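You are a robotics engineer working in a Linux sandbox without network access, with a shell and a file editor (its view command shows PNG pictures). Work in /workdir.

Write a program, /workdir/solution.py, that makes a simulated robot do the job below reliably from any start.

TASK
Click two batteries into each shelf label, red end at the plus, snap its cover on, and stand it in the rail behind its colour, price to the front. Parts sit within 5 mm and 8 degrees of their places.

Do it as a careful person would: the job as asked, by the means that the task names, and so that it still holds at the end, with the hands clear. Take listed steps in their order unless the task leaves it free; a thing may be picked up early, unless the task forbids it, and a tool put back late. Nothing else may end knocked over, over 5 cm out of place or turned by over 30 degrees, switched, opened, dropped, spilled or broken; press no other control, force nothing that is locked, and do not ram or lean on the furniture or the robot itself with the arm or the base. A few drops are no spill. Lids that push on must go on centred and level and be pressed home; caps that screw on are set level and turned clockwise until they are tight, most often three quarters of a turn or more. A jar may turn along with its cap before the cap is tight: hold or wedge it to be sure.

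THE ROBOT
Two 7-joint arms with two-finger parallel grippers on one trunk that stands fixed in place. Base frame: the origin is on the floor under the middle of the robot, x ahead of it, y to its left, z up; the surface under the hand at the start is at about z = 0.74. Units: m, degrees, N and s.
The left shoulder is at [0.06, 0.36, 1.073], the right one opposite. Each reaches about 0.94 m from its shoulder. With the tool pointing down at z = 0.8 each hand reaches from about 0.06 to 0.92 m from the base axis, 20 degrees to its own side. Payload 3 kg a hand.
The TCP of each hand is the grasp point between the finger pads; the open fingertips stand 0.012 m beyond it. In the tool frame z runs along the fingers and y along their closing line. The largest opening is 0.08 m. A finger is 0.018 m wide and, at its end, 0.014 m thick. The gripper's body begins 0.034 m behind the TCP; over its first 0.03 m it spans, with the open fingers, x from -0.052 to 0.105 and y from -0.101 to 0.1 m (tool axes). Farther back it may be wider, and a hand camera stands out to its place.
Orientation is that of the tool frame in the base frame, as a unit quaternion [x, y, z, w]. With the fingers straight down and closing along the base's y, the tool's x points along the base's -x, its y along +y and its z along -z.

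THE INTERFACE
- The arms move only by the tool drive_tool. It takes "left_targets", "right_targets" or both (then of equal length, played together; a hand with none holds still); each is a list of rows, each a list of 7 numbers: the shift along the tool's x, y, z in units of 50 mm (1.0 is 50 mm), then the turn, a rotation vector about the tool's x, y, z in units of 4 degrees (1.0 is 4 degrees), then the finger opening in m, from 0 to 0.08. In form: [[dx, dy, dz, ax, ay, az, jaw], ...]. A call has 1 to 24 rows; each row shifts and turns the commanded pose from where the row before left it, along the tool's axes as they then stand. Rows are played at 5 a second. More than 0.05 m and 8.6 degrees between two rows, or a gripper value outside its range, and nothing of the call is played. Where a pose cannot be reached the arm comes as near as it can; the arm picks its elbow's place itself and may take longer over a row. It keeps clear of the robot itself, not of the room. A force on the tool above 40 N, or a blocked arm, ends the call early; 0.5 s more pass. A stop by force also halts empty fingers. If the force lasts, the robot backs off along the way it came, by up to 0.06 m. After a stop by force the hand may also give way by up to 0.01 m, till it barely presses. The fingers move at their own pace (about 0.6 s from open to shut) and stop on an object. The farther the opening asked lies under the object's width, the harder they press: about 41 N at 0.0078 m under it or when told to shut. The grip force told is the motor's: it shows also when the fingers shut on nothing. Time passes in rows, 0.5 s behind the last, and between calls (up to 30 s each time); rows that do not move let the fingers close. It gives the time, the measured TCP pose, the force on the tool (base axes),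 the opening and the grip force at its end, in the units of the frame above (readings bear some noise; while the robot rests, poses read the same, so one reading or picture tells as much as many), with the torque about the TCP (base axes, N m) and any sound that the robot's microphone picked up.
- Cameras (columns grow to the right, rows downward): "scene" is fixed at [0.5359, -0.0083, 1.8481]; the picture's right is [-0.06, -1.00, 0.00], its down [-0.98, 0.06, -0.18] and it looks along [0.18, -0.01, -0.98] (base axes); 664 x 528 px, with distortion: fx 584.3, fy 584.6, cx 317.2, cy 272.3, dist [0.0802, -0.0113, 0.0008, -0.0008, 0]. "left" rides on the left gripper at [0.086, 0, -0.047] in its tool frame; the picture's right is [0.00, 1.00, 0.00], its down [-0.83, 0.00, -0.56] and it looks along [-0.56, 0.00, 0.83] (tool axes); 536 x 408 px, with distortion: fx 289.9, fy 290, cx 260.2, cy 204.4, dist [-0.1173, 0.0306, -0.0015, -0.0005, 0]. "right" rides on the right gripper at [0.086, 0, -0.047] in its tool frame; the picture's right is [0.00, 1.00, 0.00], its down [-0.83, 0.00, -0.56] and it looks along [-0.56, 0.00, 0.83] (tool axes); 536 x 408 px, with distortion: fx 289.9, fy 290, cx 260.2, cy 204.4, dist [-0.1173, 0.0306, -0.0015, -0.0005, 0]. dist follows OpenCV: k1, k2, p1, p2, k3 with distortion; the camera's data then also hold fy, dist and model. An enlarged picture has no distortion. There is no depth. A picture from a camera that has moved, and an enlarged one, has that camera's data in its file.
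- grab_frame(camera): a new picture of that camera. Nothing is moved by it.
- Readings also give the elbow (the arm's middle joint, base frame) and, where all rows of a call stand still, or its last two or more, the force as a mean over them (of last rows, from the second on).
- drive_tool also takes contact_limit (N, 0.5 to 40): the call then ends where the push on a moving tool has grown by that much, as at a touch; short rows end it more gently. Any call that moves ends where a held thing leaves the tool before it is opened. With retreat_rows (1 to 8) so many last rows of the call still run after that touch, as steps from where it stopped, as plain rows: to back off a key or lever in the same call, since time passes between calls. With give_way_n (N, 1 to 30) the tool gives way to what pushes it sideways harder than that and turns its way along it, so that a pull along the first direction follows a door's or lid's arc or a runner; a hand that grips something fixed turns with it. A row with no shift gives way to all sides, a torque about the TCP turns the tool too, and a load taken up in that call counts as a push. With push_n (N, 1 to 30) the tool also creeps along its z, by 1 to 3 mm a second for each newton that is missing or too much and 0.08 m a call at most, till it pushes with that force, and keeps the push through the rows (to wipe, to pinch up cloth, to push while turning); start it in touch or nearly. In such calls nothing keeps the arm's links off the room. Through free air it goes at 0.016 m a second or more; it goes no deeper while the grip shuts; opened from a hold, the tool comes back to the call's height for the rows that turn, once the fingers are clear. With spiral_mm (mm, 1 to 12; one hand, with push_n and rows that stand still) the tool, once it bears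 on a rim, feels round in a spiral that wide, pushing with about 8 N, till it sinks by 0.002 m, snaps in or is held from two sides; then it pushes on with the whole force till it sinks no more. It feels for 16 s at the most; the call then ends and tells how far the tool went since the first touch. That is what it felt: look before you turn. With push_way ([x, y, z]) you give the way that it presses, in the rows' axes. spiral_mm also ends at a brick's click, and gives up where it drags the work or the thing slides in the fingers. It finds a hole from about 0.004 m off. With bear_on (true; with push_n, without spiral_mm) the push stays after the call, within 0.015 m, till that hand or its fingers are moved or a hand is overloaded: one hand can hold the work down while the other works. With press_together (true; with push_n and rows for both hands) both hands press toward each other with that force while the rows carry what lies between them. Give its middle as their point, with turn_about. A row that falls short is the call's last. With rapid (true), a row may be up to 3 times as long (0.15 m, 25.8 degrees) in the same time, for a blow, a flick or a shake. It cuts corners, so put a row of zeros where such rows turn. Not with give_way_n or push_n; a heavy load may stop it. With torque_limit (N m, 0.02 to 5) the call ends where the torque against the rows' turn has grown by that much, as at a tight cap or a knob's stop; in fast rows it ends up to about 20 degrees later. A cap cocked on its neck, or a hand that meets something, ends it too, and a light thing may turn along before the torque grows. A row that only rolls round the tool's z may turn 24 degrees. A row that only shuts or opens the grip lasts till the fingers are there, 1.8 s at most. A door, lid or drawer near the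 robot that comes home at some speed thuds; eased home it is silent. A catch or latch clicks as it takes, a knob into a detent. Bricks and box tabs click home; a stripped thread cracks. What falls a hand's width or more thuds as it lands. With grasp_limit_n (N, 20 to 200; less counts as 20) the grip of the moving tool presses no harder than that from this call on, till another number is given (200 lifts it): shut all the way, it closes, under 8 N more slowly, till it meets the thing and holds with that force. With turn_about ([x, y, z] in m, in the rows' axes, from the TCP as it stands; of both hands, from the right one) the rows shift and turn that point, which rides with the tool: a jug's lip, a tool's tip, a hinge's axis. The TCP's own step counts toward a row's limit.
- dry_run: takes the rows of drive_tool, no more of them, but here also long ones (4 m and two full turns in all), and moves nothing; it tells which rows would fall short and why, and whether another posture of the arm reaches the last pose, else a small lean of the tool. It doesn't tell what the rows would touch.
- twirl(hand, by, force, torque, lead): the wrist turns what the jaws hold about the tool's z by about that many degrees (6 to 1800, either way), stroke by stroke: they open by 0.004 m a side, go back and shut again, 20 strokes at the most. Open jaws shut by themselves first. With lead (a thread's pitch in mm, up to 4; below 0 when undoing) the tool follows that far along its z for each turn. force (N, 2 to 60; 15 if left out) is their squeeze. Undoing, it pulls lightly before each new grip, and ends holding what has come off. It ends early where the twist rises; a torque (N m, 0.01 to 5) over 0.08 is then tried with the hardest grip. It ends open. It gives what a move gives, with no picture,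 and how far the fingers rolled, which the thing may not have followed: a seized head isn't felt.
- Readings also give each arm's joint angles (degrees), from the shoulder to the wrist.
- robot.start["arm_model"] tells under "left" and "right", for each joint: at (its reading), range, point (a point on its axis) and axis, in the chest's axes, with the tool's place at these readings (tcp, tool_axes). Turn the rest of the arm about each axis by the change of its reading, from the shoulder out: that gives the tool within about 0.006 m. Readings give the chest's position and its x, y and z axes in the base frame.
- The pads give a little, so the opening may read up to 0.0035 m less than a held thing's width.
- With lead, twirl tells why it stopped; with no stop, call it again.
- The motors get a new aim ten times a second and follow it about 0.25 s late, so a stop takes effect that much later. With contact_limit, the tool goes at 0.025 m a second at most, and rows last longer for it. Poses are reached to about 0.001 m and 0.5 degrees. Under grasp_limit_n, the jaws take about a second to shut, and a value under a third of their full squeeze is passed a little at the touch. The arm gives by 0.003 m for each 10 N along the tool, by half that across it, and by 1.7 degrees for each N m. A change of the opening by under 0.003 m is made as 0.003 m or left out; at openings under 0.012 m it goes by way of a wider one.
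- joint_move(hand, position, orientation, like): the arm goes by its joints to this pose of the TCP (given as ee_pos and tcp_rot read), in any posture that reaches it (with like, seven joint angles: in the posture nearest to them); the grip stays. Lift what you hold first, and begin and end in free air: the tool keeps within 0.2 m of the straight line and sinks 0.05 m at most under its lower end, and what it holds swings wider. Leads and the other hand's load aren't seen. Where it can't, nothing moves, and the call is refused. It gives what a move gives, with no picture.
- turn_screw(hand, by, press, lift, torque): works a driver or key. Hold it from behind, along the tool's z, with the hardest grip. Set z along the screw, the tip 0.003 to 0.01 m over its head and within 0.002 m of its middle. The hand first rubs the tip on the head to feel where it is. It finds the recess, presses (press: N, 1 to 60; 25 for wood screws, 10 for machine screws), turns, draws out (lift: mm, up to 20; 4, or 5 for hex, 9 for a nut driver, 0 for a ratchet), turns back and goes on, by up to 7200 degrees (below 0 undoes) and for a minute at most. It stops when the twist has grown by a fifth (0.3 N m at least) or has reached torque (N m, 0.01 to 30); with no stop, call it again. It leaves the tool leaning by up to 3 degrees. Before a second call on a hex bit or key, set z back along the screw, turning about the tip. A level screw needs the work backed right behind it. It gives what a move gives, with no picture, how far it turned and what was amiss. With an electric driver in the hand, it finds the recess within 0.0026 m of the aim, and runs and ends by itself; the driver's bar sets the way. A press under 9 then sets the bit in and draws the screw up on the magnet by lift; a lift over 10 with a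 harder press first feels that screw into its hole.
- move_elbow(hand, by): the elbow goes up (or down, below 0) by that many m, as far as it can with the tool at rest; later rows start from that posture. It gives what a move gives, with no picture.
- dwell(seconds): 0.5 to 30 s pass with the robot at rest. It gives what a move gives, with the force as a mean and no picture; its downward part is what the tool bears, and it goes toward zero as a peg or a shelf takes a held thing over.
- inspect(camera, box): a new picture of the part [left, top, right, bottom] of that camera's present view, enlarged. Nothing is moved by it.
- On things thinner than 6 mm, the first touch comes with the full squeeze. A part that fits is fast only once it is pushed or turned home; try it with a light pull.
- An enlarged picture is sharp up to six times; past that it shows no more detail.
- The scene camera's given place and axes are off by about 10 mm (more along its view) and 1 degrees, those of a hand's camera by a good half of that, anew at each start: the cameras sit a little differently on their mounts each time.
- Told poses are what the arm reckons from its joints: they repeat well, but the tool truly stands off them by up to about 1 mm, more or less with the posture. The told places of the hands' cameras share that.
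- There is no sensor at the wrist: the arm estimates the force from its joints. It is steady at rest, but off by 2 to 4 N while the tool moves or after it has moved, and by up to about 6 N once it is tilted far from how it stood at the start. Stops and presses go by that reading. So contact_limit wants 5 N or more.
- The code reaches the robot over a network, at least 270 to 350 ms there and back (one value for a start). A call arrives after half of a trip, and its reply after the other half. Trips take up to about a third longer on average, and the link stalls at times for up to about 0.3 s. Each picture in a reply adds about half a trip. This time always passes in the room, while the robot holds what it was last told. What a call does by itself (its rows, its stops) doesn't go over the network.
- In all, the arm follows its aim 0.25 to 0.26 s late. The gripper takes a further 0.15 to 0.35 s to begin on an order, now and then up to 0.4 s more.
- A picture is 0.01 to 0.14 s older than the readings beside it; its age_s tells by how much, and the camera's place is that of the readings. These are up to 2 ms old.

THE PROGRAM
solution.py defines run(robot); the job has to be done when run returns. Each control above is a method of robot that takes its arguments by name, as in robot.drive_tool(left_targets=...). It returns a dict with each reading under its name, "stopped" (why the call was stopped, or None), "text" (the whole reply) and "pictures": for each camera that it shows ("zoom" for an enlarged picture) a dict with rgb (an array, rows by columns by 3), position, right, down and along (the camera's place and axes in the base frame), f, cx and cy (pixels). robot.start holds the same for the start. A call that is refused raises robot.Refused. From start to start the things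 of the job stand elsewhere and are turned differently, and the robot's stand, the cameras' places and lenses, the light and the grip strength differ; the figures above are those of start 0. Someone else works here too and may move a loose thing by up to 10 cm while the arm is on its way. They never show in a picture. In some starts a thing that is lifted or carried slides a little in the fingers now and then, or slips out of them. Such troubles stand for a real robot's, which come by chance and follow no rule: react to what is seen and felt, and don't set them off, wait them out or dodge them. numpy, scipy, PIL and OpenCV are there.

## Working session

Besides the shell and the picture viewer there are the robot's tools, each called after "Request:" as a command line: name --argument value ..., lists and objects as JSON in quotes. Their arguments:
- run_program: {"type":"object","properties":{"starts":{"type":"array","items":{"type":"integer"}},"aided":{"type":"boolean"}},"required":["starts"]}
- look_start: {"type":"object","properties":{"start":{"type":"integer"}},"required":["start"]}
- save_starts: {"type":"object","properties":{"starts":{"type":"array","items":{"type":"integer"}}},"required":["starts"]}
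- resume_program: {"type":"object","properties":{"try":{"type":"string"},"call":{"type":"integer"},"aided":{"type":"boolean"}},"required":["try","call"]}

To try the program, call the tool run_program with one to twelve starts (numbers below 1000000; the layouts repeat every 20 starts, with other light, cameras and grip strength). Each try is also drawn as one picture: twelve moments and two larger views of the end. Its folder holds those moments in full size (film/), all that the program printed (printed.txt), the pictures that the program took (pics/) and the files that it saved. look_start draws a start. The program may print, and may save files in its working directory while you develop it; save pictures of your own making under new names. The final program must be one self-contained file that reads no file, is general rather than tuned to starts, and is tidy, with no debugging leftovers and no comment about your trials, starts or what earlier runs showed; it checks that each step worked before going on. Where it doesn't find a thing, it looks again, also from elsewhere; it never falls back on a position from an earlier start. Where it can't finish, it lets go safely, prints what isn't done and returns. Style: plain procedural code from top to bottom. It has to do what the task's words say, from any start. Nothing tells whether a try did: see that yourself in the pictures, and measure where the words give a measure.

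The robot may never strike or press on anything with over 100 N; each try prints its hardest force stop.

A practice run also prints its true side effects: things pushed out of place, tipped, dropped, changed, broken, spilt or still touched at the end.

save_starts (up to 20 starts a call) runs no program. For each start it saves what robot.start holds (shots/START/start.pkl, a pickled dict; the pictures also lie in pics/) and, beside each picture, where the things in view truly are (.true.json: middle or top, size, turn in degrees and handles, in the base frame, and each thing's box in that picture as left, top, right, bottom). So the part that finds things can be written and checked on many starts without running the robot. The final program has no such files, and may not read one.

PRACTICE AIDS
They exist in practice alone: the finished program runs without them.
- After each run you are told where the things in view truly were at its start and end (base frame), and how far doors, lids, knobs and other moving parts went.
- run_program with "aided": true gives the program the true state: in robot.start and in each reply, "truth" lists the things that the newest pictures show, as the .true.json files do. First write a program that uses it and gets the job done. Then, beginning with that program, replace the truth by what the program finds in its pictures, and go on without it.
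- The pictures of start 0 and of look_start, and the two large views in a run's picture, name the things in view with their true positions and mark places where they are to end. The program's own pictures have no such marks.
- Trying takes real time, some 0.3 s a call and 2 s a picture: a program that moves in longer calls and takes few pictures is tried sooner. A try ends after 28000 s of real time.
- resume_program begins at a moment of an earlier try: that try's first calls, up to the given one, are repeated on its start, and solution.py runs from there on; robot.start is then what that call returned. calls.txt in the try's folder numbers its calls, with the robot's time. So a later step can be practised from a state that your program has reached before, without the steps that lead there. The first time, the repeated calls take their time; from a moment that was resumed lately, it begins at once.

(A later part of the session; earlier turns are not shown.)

```bash
cd /workdir; ls; ls dev dev/src; wc -l dev/src/*.py; cat dev/build.sh; cat dev/hooks.py
```

```text
__pycache__
dev
m1.png
m2.png
pics
runs
shots
solution.py
start0
tab.py
dev:
base.py
build.sh
c13.npy
col.py
ed.py
exp_head.py
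exp_slip.py
g1.py
g2.py
g3.py
g4.py
geo.py
hooks.py
kin.py
last.sh
lg.sh
lib.py
mont.py
mount13.npy
o27.npy
reg.py
res.py
rows.pkl
sol_012.py
sol_021.py
src
src_019
src_021
t1.py
t10.py
t11.py
t12.py
t13.py
t14.py
t15.py
t16.py
t17.py
t18.py
t19.py
t2.py
t20.py
t21.py
t22.py
t23.py
t24.py
t25.py
t26.py
t27.py
t3.py
t4.py
t5.py
t6.py
t7.py
t8.py
t9.py

dev/src:
00_head.py
10_models.py
20_vision.py
30_motion.py
40_scene.py
50_steps.py
  170 dev/src/00_head.py
  126 dev/src/10_models.py
  202 dev/src/20_vision.py
  129 dev/src/30_motion.py
  356 dev/src/40_scene.py
  451 dev/src/50_steps.py
 1434 total
#!/bin/sh
cd /workdir
if [ "$1" = final ]; then cat dev/src/*.py > solution.py; else cat dev/src/*.py dev/hooks.py > solution.py; echo "INJECT = dict(${1})" >> solution.py; fi
python3 -m py_compile solution.py && wc -l solution.py


# ================================================================ DEV HOOKS
import warnings as _w; _w.simplefilter('ignore')
import pickle as _pk, time as _tm, traceback as _tb
np.set_printoptions(precision=1, suppress=True, linewidth=200)
_D = Record(n=0, truth=[], t=0, pic=None, calls=0, sounds=[], drops=0)
def _six(T): return np.r_[T[:3,3]*1000, Rotation.from_matrix(T[:3,:3]).as_euler('ZYX', degrees=True)]
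_logf = open('log.txt', 'w')
def _log(*a):
    print('[%d %.0fs]' % (_D.calls, _D.t), *a, file=_logf, flush=True)
_rng = None
def _inject(r, kw):
    global _rng
    if _rng is None: _rng = np.random.default_rng(int(abs(r.start['right_ee_pos'][0] * 1e4 + r.start['pictures']['left']['rgb'].sum() % 1000)) + INJECT.get('seed', 0))
    for h in S.hands:
        rows = kw.get(h.name + '_targets')
        if not rows or not h.load or not getattr(_D, 'travelling', 0) or len(rows) < 5 or _D.drops >= INJECT.get('most', 0): continue
        kind = h.load.kind + ('-' + h.name if h.load.kind == 'label' and h.load.covered else '')
        if _rng.random() < INJECT.get(kind, 0):
            k = int(_rng.integers(1, min(len(rows) - 2, 21))); _D.drops += 1
            r.drive_tool(**{h.name + '_targets': rows[:k] + [x[:6] + [min(0.08, h.span + 0.014)] for x in rows[k:k + 3]]})
            out = dict(r.drive_tool(**{h.name + '_targets': [[0] * 7]}, grasp_limit_n=20)); out['stopped'] = 'INJECTED'
            _log('!! INJECT', kind, 'row', k, 'of', len(rows), np.array(out[h.name + '_ee_pos']) * 1000); print('INJECT', kind)
            return out
class _Robot:
    def __init__(s, r): s._r = r; s.start = r.start; s.Refused = r.Refused
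    def __getattr__(s, k):
        f = getattr(s._r, k)
        def g(**kw):
            r = (k == 'drive_tool' and _inject(s._r, kw)) or f(**kw); _D.calls += 1; _D.t = r.get('time', _D.t)
            if r.get('pictures'): _D.truth = r.get('truth', []); _D.pic = r['pictures']
            extra = [l[:260] for l in r['text'].split('\n') if l and not l.startswith(('left', 'right', 'chest', 'time', 'stops so'))]
            if k != 'grab_frame' and (extra or r.get('stopped') or k != 'drive_tool'): _log('  *', k, [x for x in kw if 'targets' in x], r.get('stopped'), extra)
            return r
        return g
_TN = {'battery': 'battery', 'cover': 'battery cover'}
def _vs(thing):
    if thing.pose is None: return 'none'
    name = _TN.get(thing.name, 'shelf label' if 'label' in thing.name else 'label rail')
    c = carry(thing.pose, (0, 0, 0.007 if thing.name == 'cover' else 0))
    if name == 'shelf label': c = carry(thing.pose, (0, 0, 0.0075))
    if name == 'label rail': c = carry(thing.pose, (POCKET_X, {'pink': -0.095, 'yellow': 0, 'teal': 0.095}[thing.tone], 0.001))
    ts = [t for t in _D.truth if t['name'] == name]
    if not ts: return str(_six(thing.pose))
    t = min(ts, key=lambda t: norm(np.array(t['centre']) - c))
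    return '%s err %s trueyaw %s tilt %s' % (_six(thing.pose), (c - t['centre']) * 1000, t['yaw'], t['tilt'])
def _wrap(name, after=None, before=None):
    f = globals()[name]
    def g(*a, **k):
        if before: before(*a, **k)
        r = f(*a, **k)
        if after: after(r, *a, **k)
        return r
    globals()[name] = g
def _look(view, hand, *a):
    _D.n += 1
    _pk.dump(dict(pic=list(_D.pic.values())[0], tool=view.tool, mount=hand.mount, gains=hand.gains, width=hand.width, truth=_D.truth, top=S.board_top, board=getattr(S, 'board', None),
                  hand=hand.name, call=_D.calls, hold=hand.hold if hand.load else None, things=[(t.name, t.pose) for t in known_things()]), open('v%03d.pkl' % _D.n, 'wb'))
    _log('look', _D.n, hand.name, 'q', hand.joints.round())
_wrap('look', _look)
_fits = []
_wrap('fit', lambda r, *a, **k: _fits.append(round(float(r[1]), 2)))
_wrap('pick_up', lambda r, *a: _log('  way', r.hand.name, 'margin %.2f' % r.margin, 'grasp', _six(r.grasp.pose), 'seat', _six(r.seat)))
_wrap('sight', lambda r, v, t: _log('  sight', t.name, _vs(t), _fits[-5:]), lambda *a: _fits.clear())
_wrap('check_load', lambda r, h, v: _log('  load', h.load.name, 'change', _six(h.hold @ inv(_D.hold)), _vs(h.load), _fits[-4:], 'w', h.width), lambda h, v: (_fits.clear(), setattr(_D, 'hold', h.hold)))
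_wrap('feel_to', lambda r, h, g, *a, **k: _log('  feel short %.1f' % (r * 1000), 'off', _six(inv(g) @ h.pose), 'F', h.push))
_wrap('take', lambda r, h, t, *a: _log('  closed', h.name, t.name, h.width))
_wrap('calibrate', lambda r, h, v: _log('calibrated', h.name, _six(h.mount), 'level %.1f' % (h.level * 1000), _fits[-15:]))
_wrap('read_scene', lambda r, v: _log('scene board', (S.board * 1000).round().tolist(), *['\n      %s %s' % (t.name, _six(t.pose)[:4]) for t in known_things()]) if all(h.level for h in S.hands) else _log('scene', len(known_things())))
_wrap('drive', lambda r, h, *a, **k: _log('     press z %.1f F %.1f' % (h.pose[2, 3] * 1000, h.push)) if getattr(_D, 'press', 0) else None)
_wrap('press_home', lambda r, *a: setattr(_D, 'press', 0), lambda *a: setattr(_D, 'press', 1))
for _n in ('add_battery', 'add_cover', 'take_by_the_head', 'lay_out', 'slide_clear', 'stand_in_rail', 'recover', 'survey', 'check_standing', 'look_closer'):
    _wrap(_n, None, lambda *a, _n=_n: _log('==', _n, getattr(a[0], 'name', '') if a else ''))
_wrap('fit', lambda r, *a, **k: setattr(_D, 'fit', r[0]))
_wrap('check_standing', lambda r, l: _log('  stands', _vs(l), 'rel', _six(inv(standing_pose(l)) @ _D.fit), _fits[-1:]))
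_wrap('pass_on', None, lambda *a: _log('  pass', a[1].name, '->', a[2].name))
_wrap('take', None, lambda h, t, *a: _log('  take', _vs(t), _fits[-3:]) if S.left.load or S.right.load else None)
_wrap('travel', lambda r, *a: setattr(_D, 'travelling', 0), lambda *a: setattr(_D, 'travelling', 1))
_wrap('recover', None, lambda *a: setattr(_D, 'travelling', 0))
_wrap('press_home', None, lambda *a: _log('  seat', _six(inv(_D.part.pose) @ _D.fit), _fits[-1:]))
_wrap('set_down', None, lambda h, s: setattr(_D, 'part', h.load))
_wrap('tidy_up', None, None)
_init = Setback.__init__
def _sb(s, *a):
    _init(s, *a); _log('!! SETBACK', *a, _fits[-6:])
Setback.__init__ = _sb
_run = run
def run(robot):
    t = _tm.process_time()
    try: _run(_Robot(robot))
    except Exception:
        _log(_tb.format_exc()); print(_tb.format_exc())
    print('calls', _D.calls, 'looks', _D.n, 'time', _D.t, 'cpu %.0f' % (_tm.process_time() - t))
```

```bash
cd /workdir; cat dev/src/00_head.py dev/src/10_models.py
```

```text
"""Put batteries and covers on three shelf labels and stand them in the rail.

Parts are found by fitting small edge models to the hand cameras' pictures.
A label is laid where both arms reach it; the left hand brings its batteries
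and the right hand its cover. The left hand then passes it to the right hand,
which stands it in the pocket behind the tag of its colour.

Lengths are in metres, angles in degrees, and poses are 4 x 4 matrices.
"""
from itertools import permutations, product

import cv2
import numpy as np
from numpy.linalg import inv, norm
from scipy.optimize import least_squares
from scipy.spatial.transform import Rotation

COLOURS = ("pink", "yellow", "teal")
TONES = COLOURS + ("red", "blue", "grey", "slate", "green")

# A label's frame lies in the middle of its price face: x runs to the bare
# tongue, y to the plus marks and z out of the battery side.
PLATE = (0.076, 0.059, 0.008)
BAYS = (-0.0185, 0.0025)
COVER = (0.0537, 0.0586, 0.014)
COVER_X = -0.008
BATTERY_LENGTH = 0.044
BATTERY_RADIUS = 0.00525
RED_FROM = 0.0092         # from the middle of a battery to its red end
BATTERY_REST = 0.0058     # a battery lies this far over its seat before it clicks
COVER_REST = 0.0015       # the same for a cover
CRADLE_AXIS = 0.0132      # heights over the board
TAG_HEIGHT = 0.0125
POCKET_DEPTH = 0.015
POCKET_X = 0.026          # from the middle of a tag to the middle of its pocket
POCKET_PITCH = 0.095
BOARD_THICKNESS = 0.008
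TABLE_TOP = 0.74          # a first guess
FINGERTIP = 0.012         # from the TCP to the end of the fingers
GAPE = 0.008              # the fingers open this much wider than what they take
RELEASE = 0.005           # and this much to let it go
SQUEEZE = 20              # newtons; the cover's walls are thin
FOUND = 0.65              # the share of a model's edges that has to show from close by
GLIMPSED = 0.55           # and from the height of a survey
ROUNDS = 24               # how often the scene is looked at anew before giving up


class Record:
    """A bundle of named values."""

    def __init__(self, **fields):
        self.__dict__.update(fields)


class Setback(Exception):
    """A step did not work out; the scene has to be looked at again."""


S = Record()              # the robot, its hands and what is known of the scene


# ------------------------------------------------------------------ geometry

def frame(x=0.0, y=0.0, z=0.0, yaw=0.0, pitch=0.0, roll=0.0):
    pose = np.eye(4)
    pose[:3, :3] = Rotation.from_euler("ZYX", [yaw, pitch, roll], degrees=True).as_matrix()
    pose[:3, 3] = x, y, z
    return pose


def pointing(x=0.0, y=0.0, z=0.0, spin=0.0, lean=0.0):
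    """A tool pose with the fingers down; a lean lowers the camera, which is at -x for no spin."""
    return frame(x, y, z, yaw=spin, pitch=180 - lean)


def nudge(step):
    """The pose of a shift and a rotation vector (radians)."""
    pose = np.eye(4)
    pose[:3, :3] = cv2.Rodrigues(np.array(step[3:], float))[0]
    pose[:3, 3] = step[:3]
    return pose


def difference(first, second):
    """The step that leads from one pose to another, in the axes of the first."""
    between = inv(first) @ second
    return np.r_[between[:3, 3], Rotation.from_matrix(between[:3, :3]).as_rotvec()]


def alike(first, second, shift, turn):
    step = difference(first, second)
    return norm(step[:3]) < shift and np.degrees(norm(step[3:])) < turn


def carry(pose, points):
    return np.asarray(points) @ pose[:3, :3].T + pose[:3, 3]


def unit(vectors):
    return vectors / np.maximum(norm(vectors, axis=-1, keepdims=True), 1e-12)


def wrap(angle):
    return (angle + 180.0) % 360.0 - 180.0


def heading(vector):
    return np.degrees(np.arctan2(vector[1], vector[0]))


def gap(first, second):
    """How far apart two poses are, seen from above."""
    return norm(first[:2, 3] - second[:2, 3])


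def box(xs, ys, zs):
    """A box as its pose and half sizes."""
    spans = np.array([xs, ys, zs], float)
    return frame(*spans.mean(axis=1)), np.abs(spans[:, 1] - spans[:, 0]) / 2


def moved(boxes, pose):
    return [(pose @ place, half) for place, half in boxes]


def grown(boxes, margin):
    return [(place, half + margin) for place, half in boxes]


def clearance(boxes, others):
    """The narrowest gap between two sets of boxes; below 0 they overlap."""
    places = np.array([place for place, _ in others])
    halves = np.array([half for _, half in others])
    narrowest = np.inf
    for place, half in boxes:
        offsets = places[:, :3, 3] - place[:3, 3]
        turns = np.abs(place[:3, :3].T @ places[:, :3, :3])
        mine = np.abs(offsets @ place[:3, :3]) - half - np.einsum("nij,nj->ni", turns, halves)
        theirs = np.abs(np.einsum("ni,nij->nj", offsets, places[:, :3, :3])) - halves - half @ turns
        narrowest = min(narrowest, np.c_[mine, theirs].max(axis=1).min())
    return narrowest


def hidden(points, eye, boxes):
    """Which points have one of the boxes between them and the eye."""
    result = np.zeros(len(points), bool)
    for place, half in boxes:
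        start = (points - place[:3, 3]) @ place[:3, :3]
        ray = (eye - points) @ place[:3, :3] + 1e-12
        near, far = (-half - start) / ray, (half - start) / ray
        enter = np.maximum(np.minimum(near, far).max(axis=1), 0.0)
        result |= enter < np.minimum(np.maximum(near, far).min(axis=1), 1.0)
    return result


def finger_boxes(opening):
    boxes = []
    for side in (-1, 1):
        for half_x, ys, zs in ((0.009, (0.0, 0.014), (-0.007, FINGERTIP)),
                               (0.0095, (0.008, 0.021), (-0.015, -0.007)),
                               (0.0105, (0.012, 0.026), (-0.040, -0.015))):
            boxes.append(box((-half_x, half_x), side * (opening / 2 + np.array(ys)), zs))
    return boxes


def palm_boxes():
    return [box((-0.025, 0.025), (-0.101, 0.101), (-0.09, -0.034)),
            box((-0.052, 0.105), (-0.025, 0.025), (-0.08, -0.034))]


# -------------------------------------------------------------------- models
# A model has boxes, which hide things, and points along its edges. An edge
# point shows when its "front" face looks at the camera and its "back" face
# looks away; its tone then lies on the inner side of the edge only.

EDGE = np.dtype([(name, float, 3) for name in ("point", "along", "out", "front", "back")]
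                + [("tone", int), ("rounding", float), ("play", float)])


def edge(start, end, out, front, back, tone):
    start, end = np.array(start, float), np.array(end, float)
    count = max(1, int(norm(end - start) / 0.0025))
    points = np.zeros(count, EDGE)
    points["point"] = start + np.outer(np.arange(1, count + 1) / (count + 1), end - start)
    points["along"], points["out"] = unit(end - start), unit(np.array(out, float))
    points["front"], points["back"], points["tone"] = front, back, TONES.index(tone)
    return points


def rectangle(xs, ys):
    return np.array([(xs[0], ys[0]), (xs[1], ys[0]), (xs[1], ys[1]), (xs[0], ys[1])])


def prism(outline, low, high, tone):
    """The edges of a convex solid of one tone; its outline runs anticlockwise."""
    following = np.roll(outline, -1, axis=0)
    sides = unit(np.cross(np.c_[following - outline, np.zeros(len(outline))], (0, 0, 1)))
    up = np.array([0.0, 0.0, 1.0])
    edges = []
    for a, b, side, next_side in zip(outline, following, sides, np.roll(sides, -1, axis=0)):
        for start, end, other in (((*a, high), (*b, high), up), ((*a, low), (*b, low), -up),
                                  ((*b, low), (*b, high), next_side)):
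            edges += [edge(start, end, side + other, side, other, tone),
                      edge(start, end, side + other, other, side, tone)]
    return Record(edges=np.concatenate(edges), boxes=[])


def patch(xs, ys, z, tone, facing=1, hole=False):
    """A printed rectangle of this tone, or a hole in a face of this tone."""
    outline = rectangle(xs, ys)
    normal = np.array([0, 0, facing])
    edges = [edge((*a, z), (*b, z), np.cross((*(b - a), 0), (0, 0, -1 if hole else 1)),
                  normal, -normal, tone)
             for a, b in zip(outline, np.roll(outline, -1, axis=0))]
    return Record(edges=np.concatenate(edges), boxes=[])


def placed(model, pose):
    edges = model.edges.copy()
    edges["point"] = carry(pose, edges["point"])
    for name in ("along", "out", "front", "back"):
        edges[name] = edges[name] @ pose[:3, :3].T
    return Record(edges=edges, boxes=moved(model.boxes, pose))


def joined(models, boxes=()):
    return Record(edges=np.concatenate([model.edges for model in models]),
                  boxes=[each for model in models for each in model.boxes] + list(boxes))


def slab(size, tone, rounding):
    x, y, top = size[0] / 2 - rounding, size[1] / 2 - rounding, size[2] - rounding
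    model = prism(rectangle((-x, x), (-y, y)), rounding, top, tone)
    model.edges["rounding"] = rounding
    model.boxes = grown([box((-x, x), (-y, y), (rounding, top))], 0.6 * rounding)
    return model


def cover_model():
    return slab(COVER, "grey", 0.0005)


def cover_top_model():
    """A lying cover is known by its top; its sides take the tint of what it lies on."""
    x, y = COVER[0] / 2, COVER[1] / 2
    return joined([patch((-x, x), (-y, y), COVER[2], "slate")], cover_model().boxes)


def battery_model():
    """The frame lies in the battery's middle, with x towards the red end."""
    angles = np.radians(np.arange(0, 360, 18))
    ring = 0.985 * BATTERY_RADIUS * np.c_[np.cos(angles), np.sin(angles)]
    end = BATTERY_LENGTH / 2 - 0.0005     # the ends are chamfered
    core = [box((-0.0035, 0.0035), (-0.0035, 0.0035), (0.0002 - end, end - 0.0002))]
    return placed(joined([prism(ring, -end, RED_FROM, "blue"), prism(ring, RED_FROM, end, "red")],
                         core + moved(core, frame(yaw=45))), frame(pitch=90))


def battery_seat(bay):
    return frame(BAYS[bay], 0, PLATE[2] + BATTERY_RADIUS, yaw=90)


def cover_seat():
    return frame(COVER_X, 0, PLATE[2])


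def label_model(colour, filled=(), covered=False):
    top = PLATE[2]
    parts = [slab(PLATE, colour, 0.0015),
             patch((-0.033, 0.021), (-0.0246, 0.0246), 0, colour, facing=-1, hole=True)]
    if covered:
        cover = placed(cover_model(), cover_seat())
        cover.edges["play"] = 0.0004
        return joined(parts + [cover])
    ribs = [box((-0.0325, 0.0165), (side * 0.023, side * 0.027), (top, 0.015))
            for side in (-1, 1)]
    for bay, x in enumerate(BAYS):
        ribs += [box((x + side * 0.0055, x + side * 0.009), (y - 0.003, y + 0.003), (top, 0.0145))
                 for side in (-1, 1) for y in (-0.0155, 0.0155)]
        if bay in filled:
            parts.append(placed(battery_model(), battery_seat(bay)))
        else:
            strip = (x - 0.004, x + 0.004)
            parts += [patch(strip, (-0.021, 0.021), top, colour, hole=True),
                      patch(strip, (0.008, 0.021), top, "red")]
    return joined(parts, grown(ribs, 0.0004))


def tag_model(colour):
    """The frame lies in the middle of a rail's tag, with x towards its pocket."""
    xs, ys = (-0.010, 0.010), (-0.032, 0.032)
    rail = [box((-0.014, 0.066), (-0.055, 0.055), (-TAG_HEIGHT, -0.001)),
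            box((POCKET_X - 0.009, POCKET_X + 0.009), (-0.036, 0.036), (-0.001, POCKET_DEPTH))]
    return joined([patch(xs, ys, 0, colour), patch(xs, ys, 0, "grey", hole=True)], rail)
```

```bash
cd /workdir; cat dev/src/20_vision.py
```

```text
# -------------------------------------------------------------------- vision

def ramp(values, low, high):
    return np.clip((values - low) / (high - low), 0.0, 1.0)


def tone_maps(rgb):
    """For each pixel, how well it fits each of TONES, from 0 to 1."""
    hue = cv2.cvtColor(rgb, cv2.COLOR_RGB2HSV)[..., 0]
    peak = rgb.max(axis=2) + 6
    strength = (peak - 6 - rgb.min(axis=2)) / peak
    greenness = (rgb[..., 1] - (rgb[..., 0] + rgb[..., 2]) / 2) / peak
    warmth = (rgb[..., 0] - rgb[..., 2]) / peak
    glare = ramp(peak, 235, 255)          # overexposed colours are paler

    def band(middle, half, weakest):
        inside = 1 - ramp(np.abs(wrap(hue - middle)), half - 3, half + 3)
        return inside * ramp(strength, weakest - 0.05, weakest + 0.05)

    red = band(3, 15, 0.47)
    pink = band(325, 36, 0.22 - 0.15 * glare) * (1 - red)
    grey = (1 - ramp(greenness, 0.08, 0.14)) * (1 - ramp(strength, 0.25, 0.35)) * (1 - pink * glare)
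    slate = grey * (1 - ramp(greenness, 0.025, 0.065)) * (1 - ramp(warmth, -0.03, 0.05))
    return np.dstack([pink, band(55, 15, 0.44 - 0.1 * glare), band(189, 16, 0.30), red,
                      band(228, 22, 0.40), grey, slate, band(138, 35, 0.13) * ramp(greenness, 0.08, 0.14)])


def white_balance(rgb):
    """Channel gains that give the green board its usual tint, if it is in view."""
    smooth = cv2.GaussianBlur(rgb.astype(np.float32), (0, 0), 1.5)
    board = smooth[tone_maps(smooth)[..., TONES.index("green")] > 0.8]
    if len(board) < 2000:
        return np.ones(3, np.float32)
    tint = np.median(board, axis=0)
    return (np.array([0.735, 1.0, 0.87]) * tint[1] / tint).astype(np.float32)


def camera_pose(picture):
    pose = frame(*picture["position"])
    axes = np.array([picture["right"], picture["down"], picture["along"]]).T
    pose[:3, :3] = Rotation.from_matrix(axes).as_matrix()
    return pose


def make_view(picture, camera, gains, blockers=()):
    rgb = cv2.GaussianBlur(picture["rgb"].astype(np.float32), (0, 0), 0.8)
    rgb *= gains ** (1 - ramp(rgb.max(axis=2, keepdims=True), 235, 252))
    return Record(rgb=rgb, tones=tone_maps(rgb), camera=camera, blockers=list(blockers),
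                  f=picture["f"], centre=np.array([picture["cx"], picture["cy"]]),
                  dist=np.array(picture.get("dist", (0, 0))[:2]))


def project(view, points):
    local = (points - view.camera[:3, 3]) @ view.camera[:3, :3]
    flat = local[..., :2] / np.maximum(local[..., 2:], 1e-4)
    spread = np.minimum((flat ** 2).sum(axis=-1, keepdims=True), 2.0)
    return flat * (1 + view.dist[0] * spread + view.dist[1] * spread ** 2) * view.f + view.centre


def in_picture(view, pixels, margin=0):
    size = np.array(view.rgb.shape[1::-1])
    return ((pixels >= margin) & (pixels <= size - 1 - margin)).all(axis=-1)


def tones_at(view, pixels, tone=slice(None)):
    columns = np.clip(np.rint(pixels[..., 0]), 0, view.rgb.shape[1] - 1).astype(int)
    rows = np.clip(np.rint(pixels[..., 1]), 0, view.rgb.shape[0] - 1).astype(int)
    return view.tones[rows, columns, tone]


def top_view(view, xs, ys, z):
    """The tone maps on a level grid; what the camera does not see is zero."""
    points = np.stack(np.meshgrid(xs, ys, [z], indexing="ij"), axis=-1).reshape(-1, 3)
    pixels = project(view, points)
    seen = in_picture(view, pixels)
    seen[seen] = ~hidden(points[seen], view.camera[:3, 3], view.blockers)
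    return (tones_at(view, pixels) * seen[:, None]).reshape(len(xs), len(ys), -1)


def showing_edges(camera, blockers, model, pose):
    """The edge points that show, with their outward directions across the line of sight."""
    eye = carry(inv(pose), camera[:3, 3])
    sight = eye - model.edges["point"]
    edges = model.edges[((sight * model.edges["front"]).sum(axis=1) > 0)
                        & ((sight * model.edges["back"]).sum(axis=1) < 0)]
    across = unit(np.cross(eye - edges["point"], edges["along"]))
    across *= np.sign((across * edges["out"]).sum(axis=1, keepdims=True))
    edges["point"] += across * edges["rounding"][:, None]
    seen = ~hidden(edges["point"], eye, model.boxes + moved(blockers, inv(pose)))
    return edges[seen], across[seen] @ pose[:3, :3].T


def match_edges(view, model, pose, reach):
    """Look for each edge point in the picture, up to reach from where it should be."""
    edges, across = showing_edges(view.camera, view.blockers, model, pose)
    points = carry(pose, edges["point"])
    pixels = project(view, points)
    inside = in_picture(view, pixels, 6)
    edges, across, points, pixels = edges[inside], across[inside], points[inside], pixels[inside]
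    if len(edges) < 8:
        return None
    normals = unit(across @ view.camera[:3, :2])
    scale = view.f / np.median((points - view.camera[:3, 3]) @ view.camera[:3, 2])
    width, span = int(np.clip(0.001 * scale, 3, 7)), int(max(2, reach * scale))

    steps = np.arange(-span - width, span + width) + 0.5
    line = pixels[:, None] + steps[None, :, None] * normals[:, None]
    sums = np.cumsum(np.pad(tones_at(view, line, edges["tone"][:, None]), ((0, 0), (1, 0))), axis=1)
    contrast = (2 * sums[:, width:-width] - sums[:, :-2 * width] - sums[:, 2 * width:]) / width
    best = (contrast * (1 - 0.3 * np.linspace(-1, 1, 2 * span + 1) ** 2)).argmax(axis=1)
    found = contrast[np.arange(len(best)), best] > 0.3

    # The edge lies where the colour is halfway between those of its two sides.
    offsets = (best - span).astype(float)
    for _ in range(2):
        line = pixels[:, None] + (offsets[:, None] + np.linspace(-width, width, 13))[..., None] * normals[:, None]
        colours = cv2.remap(view.rgb, line.astype(np.float32), None, cv2.INTER_LINEAR,
                            borderMode=cv2.BORDER_REPLICATE)
        inner, outer = colours[:, :3].mean(axis=1), colours[:, -3:].mean(axis=1)
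        share = ((colours.mean(axis=1) - outer) * (inner - outer)).sum(axis=1)
        share /= ((inner - outer) ** 2).sum(axis=1) + 1e-6
        offsets += np.clip((share - 0.5) * 2 * width * 13 / 12, -width / 3, width / 3)
    return Record(points=edges["point"], normals=normals, found=found,
                  pixels=pixels + offsets[:, None] * normals,
                  noise=np.maximum(0.6, (0.00025 + edges["play"]) * scale))


def misfit(view, match, pose):
    """How far each matched point lies from its edge, in units of the noise."""
    errors = project(view, carry(pose, match.points)) - match.pixels
    return (errors * match.normals).sum(axis=1) / match.noise


def softened(errors):
    """Errors for a least squares fit in which outliers count little."""
    return np.sign(errors) * np.sqrt(np.log1p(errors ** 2))


def fit(view, model, guess, shifts, turns, reach=0.004):
    """Fit a model near a guess that is sure to within these shifts and turns (its own axes).

    Returns the pose and the share of its edge points that agree with the picture.
    """
    spread = np.maximum(np.r_[shifts, np.radians(turns)], 1e-6)
    step = np.zeros(6)
    for reach_now in (reach, reach / 2, 0.0015, 0.001):
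        match = match_edges(view, model, guess @ nudge(step * spread), reach_now)
        if match is None or match.found.sum() < 8:
            return guess, 0.0
        slack = max(1.0, reach_now / 0.0015)

        def errors(trial):
            off = misfit(view, match, guess @ nudge(trial * spread))[match.found]
            return np.r_[0.5 * softened(off / slack), trial]

        step = least_squares(errors, step, method="lm", xtol=1e-4, ftol=1e-4).x
    pose = guess @ nudge(step * spread)
    return pose, agreement(view, model, pose)


def surest(fits):
    """Of several poses, each with its share, the one that agrees best."""
    return max(fits, key=lambda found: found[1], default=(None, 0.0))


def agreement(view, model, pose, spared=0.5):
    """The share of edge points that are where they should be; some may be out of sight."""
    match = match_edges(view, model, pose, 0.001)
    if match is None:
        return 0.0
    good = match.found & (np.abs(misfit(view, match, pose)) < 2.5)
    return good.sum() / max(len(good), len(showing_edges(view.camera, [], model, pose)[0]) * (1 - spared))


def search(view, thing, rest, middle, radius):
    """The two best poses of a thing that lies near middle as rest says, turned any of its ways."""
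    cell, margin = 0.0015, 50
    reach = int(radius / cell)
    grid = cell * np.arange(-reach - margin, reach + margin + 1)
    eye, level = view.camera[:3, 3], S.board_top + 0.008
    tones = cv2.GaussianBlur(top_view(view, middle[0] + grid, middle[1] + grid, level), (0, 0), 0.8)
    windows = np.lib.stride_tricks.sliding_window_view(tones, (2 * reach + 1,) * 2, axis=(0, 1))
    yaws = np.arange(-thing.turn, thing.turn, 6)
    scores = np.zeros((len(yaws), 2 * reach + 1, 2 * reach + 1))
    for score, yaw in zip(scores, yaws):
        pose = frame(*middle[:2], S.board_top, yaw) @ rest
        edges, across = showing_edges(view.camera, [], thing.model, pose)
        for sign in (1, -1):
            rays = carry(pose, edges["point"]) - sign * 0.0022 * across - eye
            spots = eye[:2] + rays[:, :2] * (level - eye[2]) / rays[:, 2:] - middle[:2]
            cells = np.clip(np.rint(spots / cell).astype(int) + margin, 0, 2 * margin)
            score += sign * windows[cells[:, 0], cells[:, 1], edges["tone"]].mean(axis=0)
    poses = []
    while len(poses) < 2 and scores.max() > 0.25:
        turn, row, column = np.unravel_index(scores.argmax(), scores.shape)
        poses.append(frame(middle[0] + (row - reach) * cell, middle[1] + (column - reach) * cell,
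                           S.board_top, yaws[turn]) @ rest)
        similar = np.abs(wrap(yaws - yaws[turn])) < 25
        scores[similar, max(0, row - 8):row + 9, max(0, column - 8):column + 9] = 0
    return poses
```

```bash
cd /workdir; cat dev/src/30_motion.py
```

```text
# -------------------------------------------------------------------- motion

def note(reply):
    """Keep the readings of a reply, and tell whether its call was stopped."""
    for hand in S.hands:
        hand.pose = frame(*reply[hand.name + "_ee_pos"])
        hand.pose[:3, :3] = Rotation.from_quat(reply[hand.name + "_tcp_rot"]).as_matrix()
        hand.width = reply[hand.name + "_gripper_width"]
        hand.push = reply[hand.name + "_wrist_force"][2]
        hand.joints = np.array(reply[hand.name + "_joint angles"])
    heard = [line for line in reply.get("text", "").splitlines() if "heard" in line]
    S.snapped |= any("snap" in line for line in heard)
    S.popped |= any("pop" in line for line in heard)
    return bool(reply.get("stopped"))


def bearing(hand, pose):
    """A tool's lean (a level rotation vector), its spin, and the wrist's twist from its middle."""
    axis = np.cross((0, 0, -1), pose[:3, 2])
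    lean = unit(axis) * np.arctan2(norm(axis), -pose[2, 2])
    middle = heading(pose[:3, 3] - hand.shoulder) - 45 * hand.side
    twist = wrap(heading(-cv2.Rodrigues(-lean)[0] @ pose[:3, 0]) - middle)
    return lean, middle + twist, twist


def ease(hand, pose):
    """How easily the arm takes a pose: 1 and more is comfortable, below 0 is out of reach."""
    stretch = norm(carry(pose, (0, 0, -0.21)) - hand.shoulder)
    return min((0.805 - stretch) / 0.04, (150 - abs(bearing(hand, pose)[2])) / 25)


def poses_between(hand, start, goal, stride):
    """Poses along a straight line, turning the way that stays inside the wrist's range."""
    first, last = (np.r_[pose[:3, 3], lean, spin] for pose in (start, goal)
                   for lean, spin, _ in [bearing(hand, pose)])
    span = last - first
    count = int(max(norm(span[:3]) / stride, (np.degrees(norm(span[3:6])) + abs(span[6])) / 8)) + 1
    return [nudge(each[:6]) @ pointing(spin=each[6]) for each in np.linspace(first, last, count + 1)]


def drive(hand, goals, stride=0.04, rest=False, **options):
    """Go through these poses, and tell whether the arm was stopped on the way.

    The rows start from the measured pose, so each call takes out the error of the last.
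    """
    steps = []
    for start, goal in zip([hand.pose] + goals, goals):
        if not alike(start, goal, 1e-6, 1e-3):
            poses = poses_between(hand, start, goal, stride)
            steps += [difference(*pair) for pair in zip(poses, poses[1:])]
    rows = [np.r_[step[:3] / 0.05, np.degrees(step[3:]) / 4, hand.opening].tolist()
            for step in steps + [np.zeros(6)] * (2 if rest else 0)]
    hand.parked = False
    for first in range(0, len(rows), 24):
        if note(S.robot.drive_tool(**{hand.name + "_targets": rows[first:first + 24]}, **options)):
            return True
    return False


def check_grips():
    for hand in S.hands:
        if hand.load and hand.width < hand.span - 0.005:
            thing, hand.load = hand.load, None
            raise Setback(f"the {thing.name} has slipped out of the {hand.name} hand")


def move(hand, *goals, stride=0.04, rest=False):
    stopped = drive(hand, list(goals), stride, rest)
    check_grips()
    if stopped:
        raise Setback(f"the {hand.name} arm was stopped on its way")
    if not alike(hand.pose, goals[-1], 0.015, 6):
        raise Setback(f"the {hand.name} arm did not get where it should")


def raised(pose, height):
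    """A pose lifted to at least this height over the board."""
    return frame(z=max(0.0, S.board_top + height - pose[2, 3])) @ pose


def travel(hand, goal):
    """Go to a pose over all that is in the way; a load is kept low, so that it cannot fall far."""
    body = finger_boxes(hand.width) + finger_boxes(hand.opening) + palm_boxes()
    body += moved(hand.load.model.boxes, hand.hold) if hand.load else []
    others = obstacles(hand.load) + [level_with(0.015)]
    for height in np.arange(0.03 if hand.load else 0.065, 0.19, 0.005):
        start, end = raised(hand.pose, height), raised(goal, height)
        if all(clearance(moved(body, pose), others) > 0.01 for pose in poses_between(hand, start, end, 0.02)):
            break
    move(hand, start, end, goal, stride=0.02 if hand.load else 0.045, rest=True)


def feel_to(hand, goal, way=(0, 0, -1), distance=0.025):
    """Close in on a pose along this way, gently; tells how far short a touch has ended it."""
    way = np.array(way, float)
    before = frame(*-distance * way) @ goal
    for _ in range(3):
        if not alike(hand.pose, before, 0.0015, 0.8):
            move(hand, before, stride=0.02)
    for short, stride in ((0.008, 0.005), (0.002, 0.0025), (0.0, 0.0025)):
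        if drive(hand, [frame(*-short * way) @ goal], stride, contact_limit=8):
            break
    check_grips()
    return (goal[:3, 3] - hand.pose[:3, 3]) @ way


def grip(hand, opening):
    hand.opening = min(opening, 0.08)
    note(S.robot.drive_tool(**{hand.name + "_targets": [[0, 0, 0, 0, 0, 0, hand.opening]]},
                            grasp_limit_n=SQUEEZE))


def park(hand):
    """Take a hand out of the way, and its arm back to an ordinary posture."""
    if hand.parked:
        return
    goal = pointing(0.42, 0.43 * hand.side, S.board_top + 0.24)
    move(hand, raised(hand.pose, 0.135), goal)
    if np.abs(hand.joints - hand.first_joints)[[2, 4]].max() > 30:
        note(S.robot.joint_move(hand=hand.name, position=goal[:3, 3].tolist(),
                                orientation=Rotation.from_matrix(goal[:3, :3]).as_quat().tolist(),
                                like=hand.first_joints.tolist()))
    hand.parked = True


def make_room_for(hand):
    park(S.left if hand is S.right else S.right)
```

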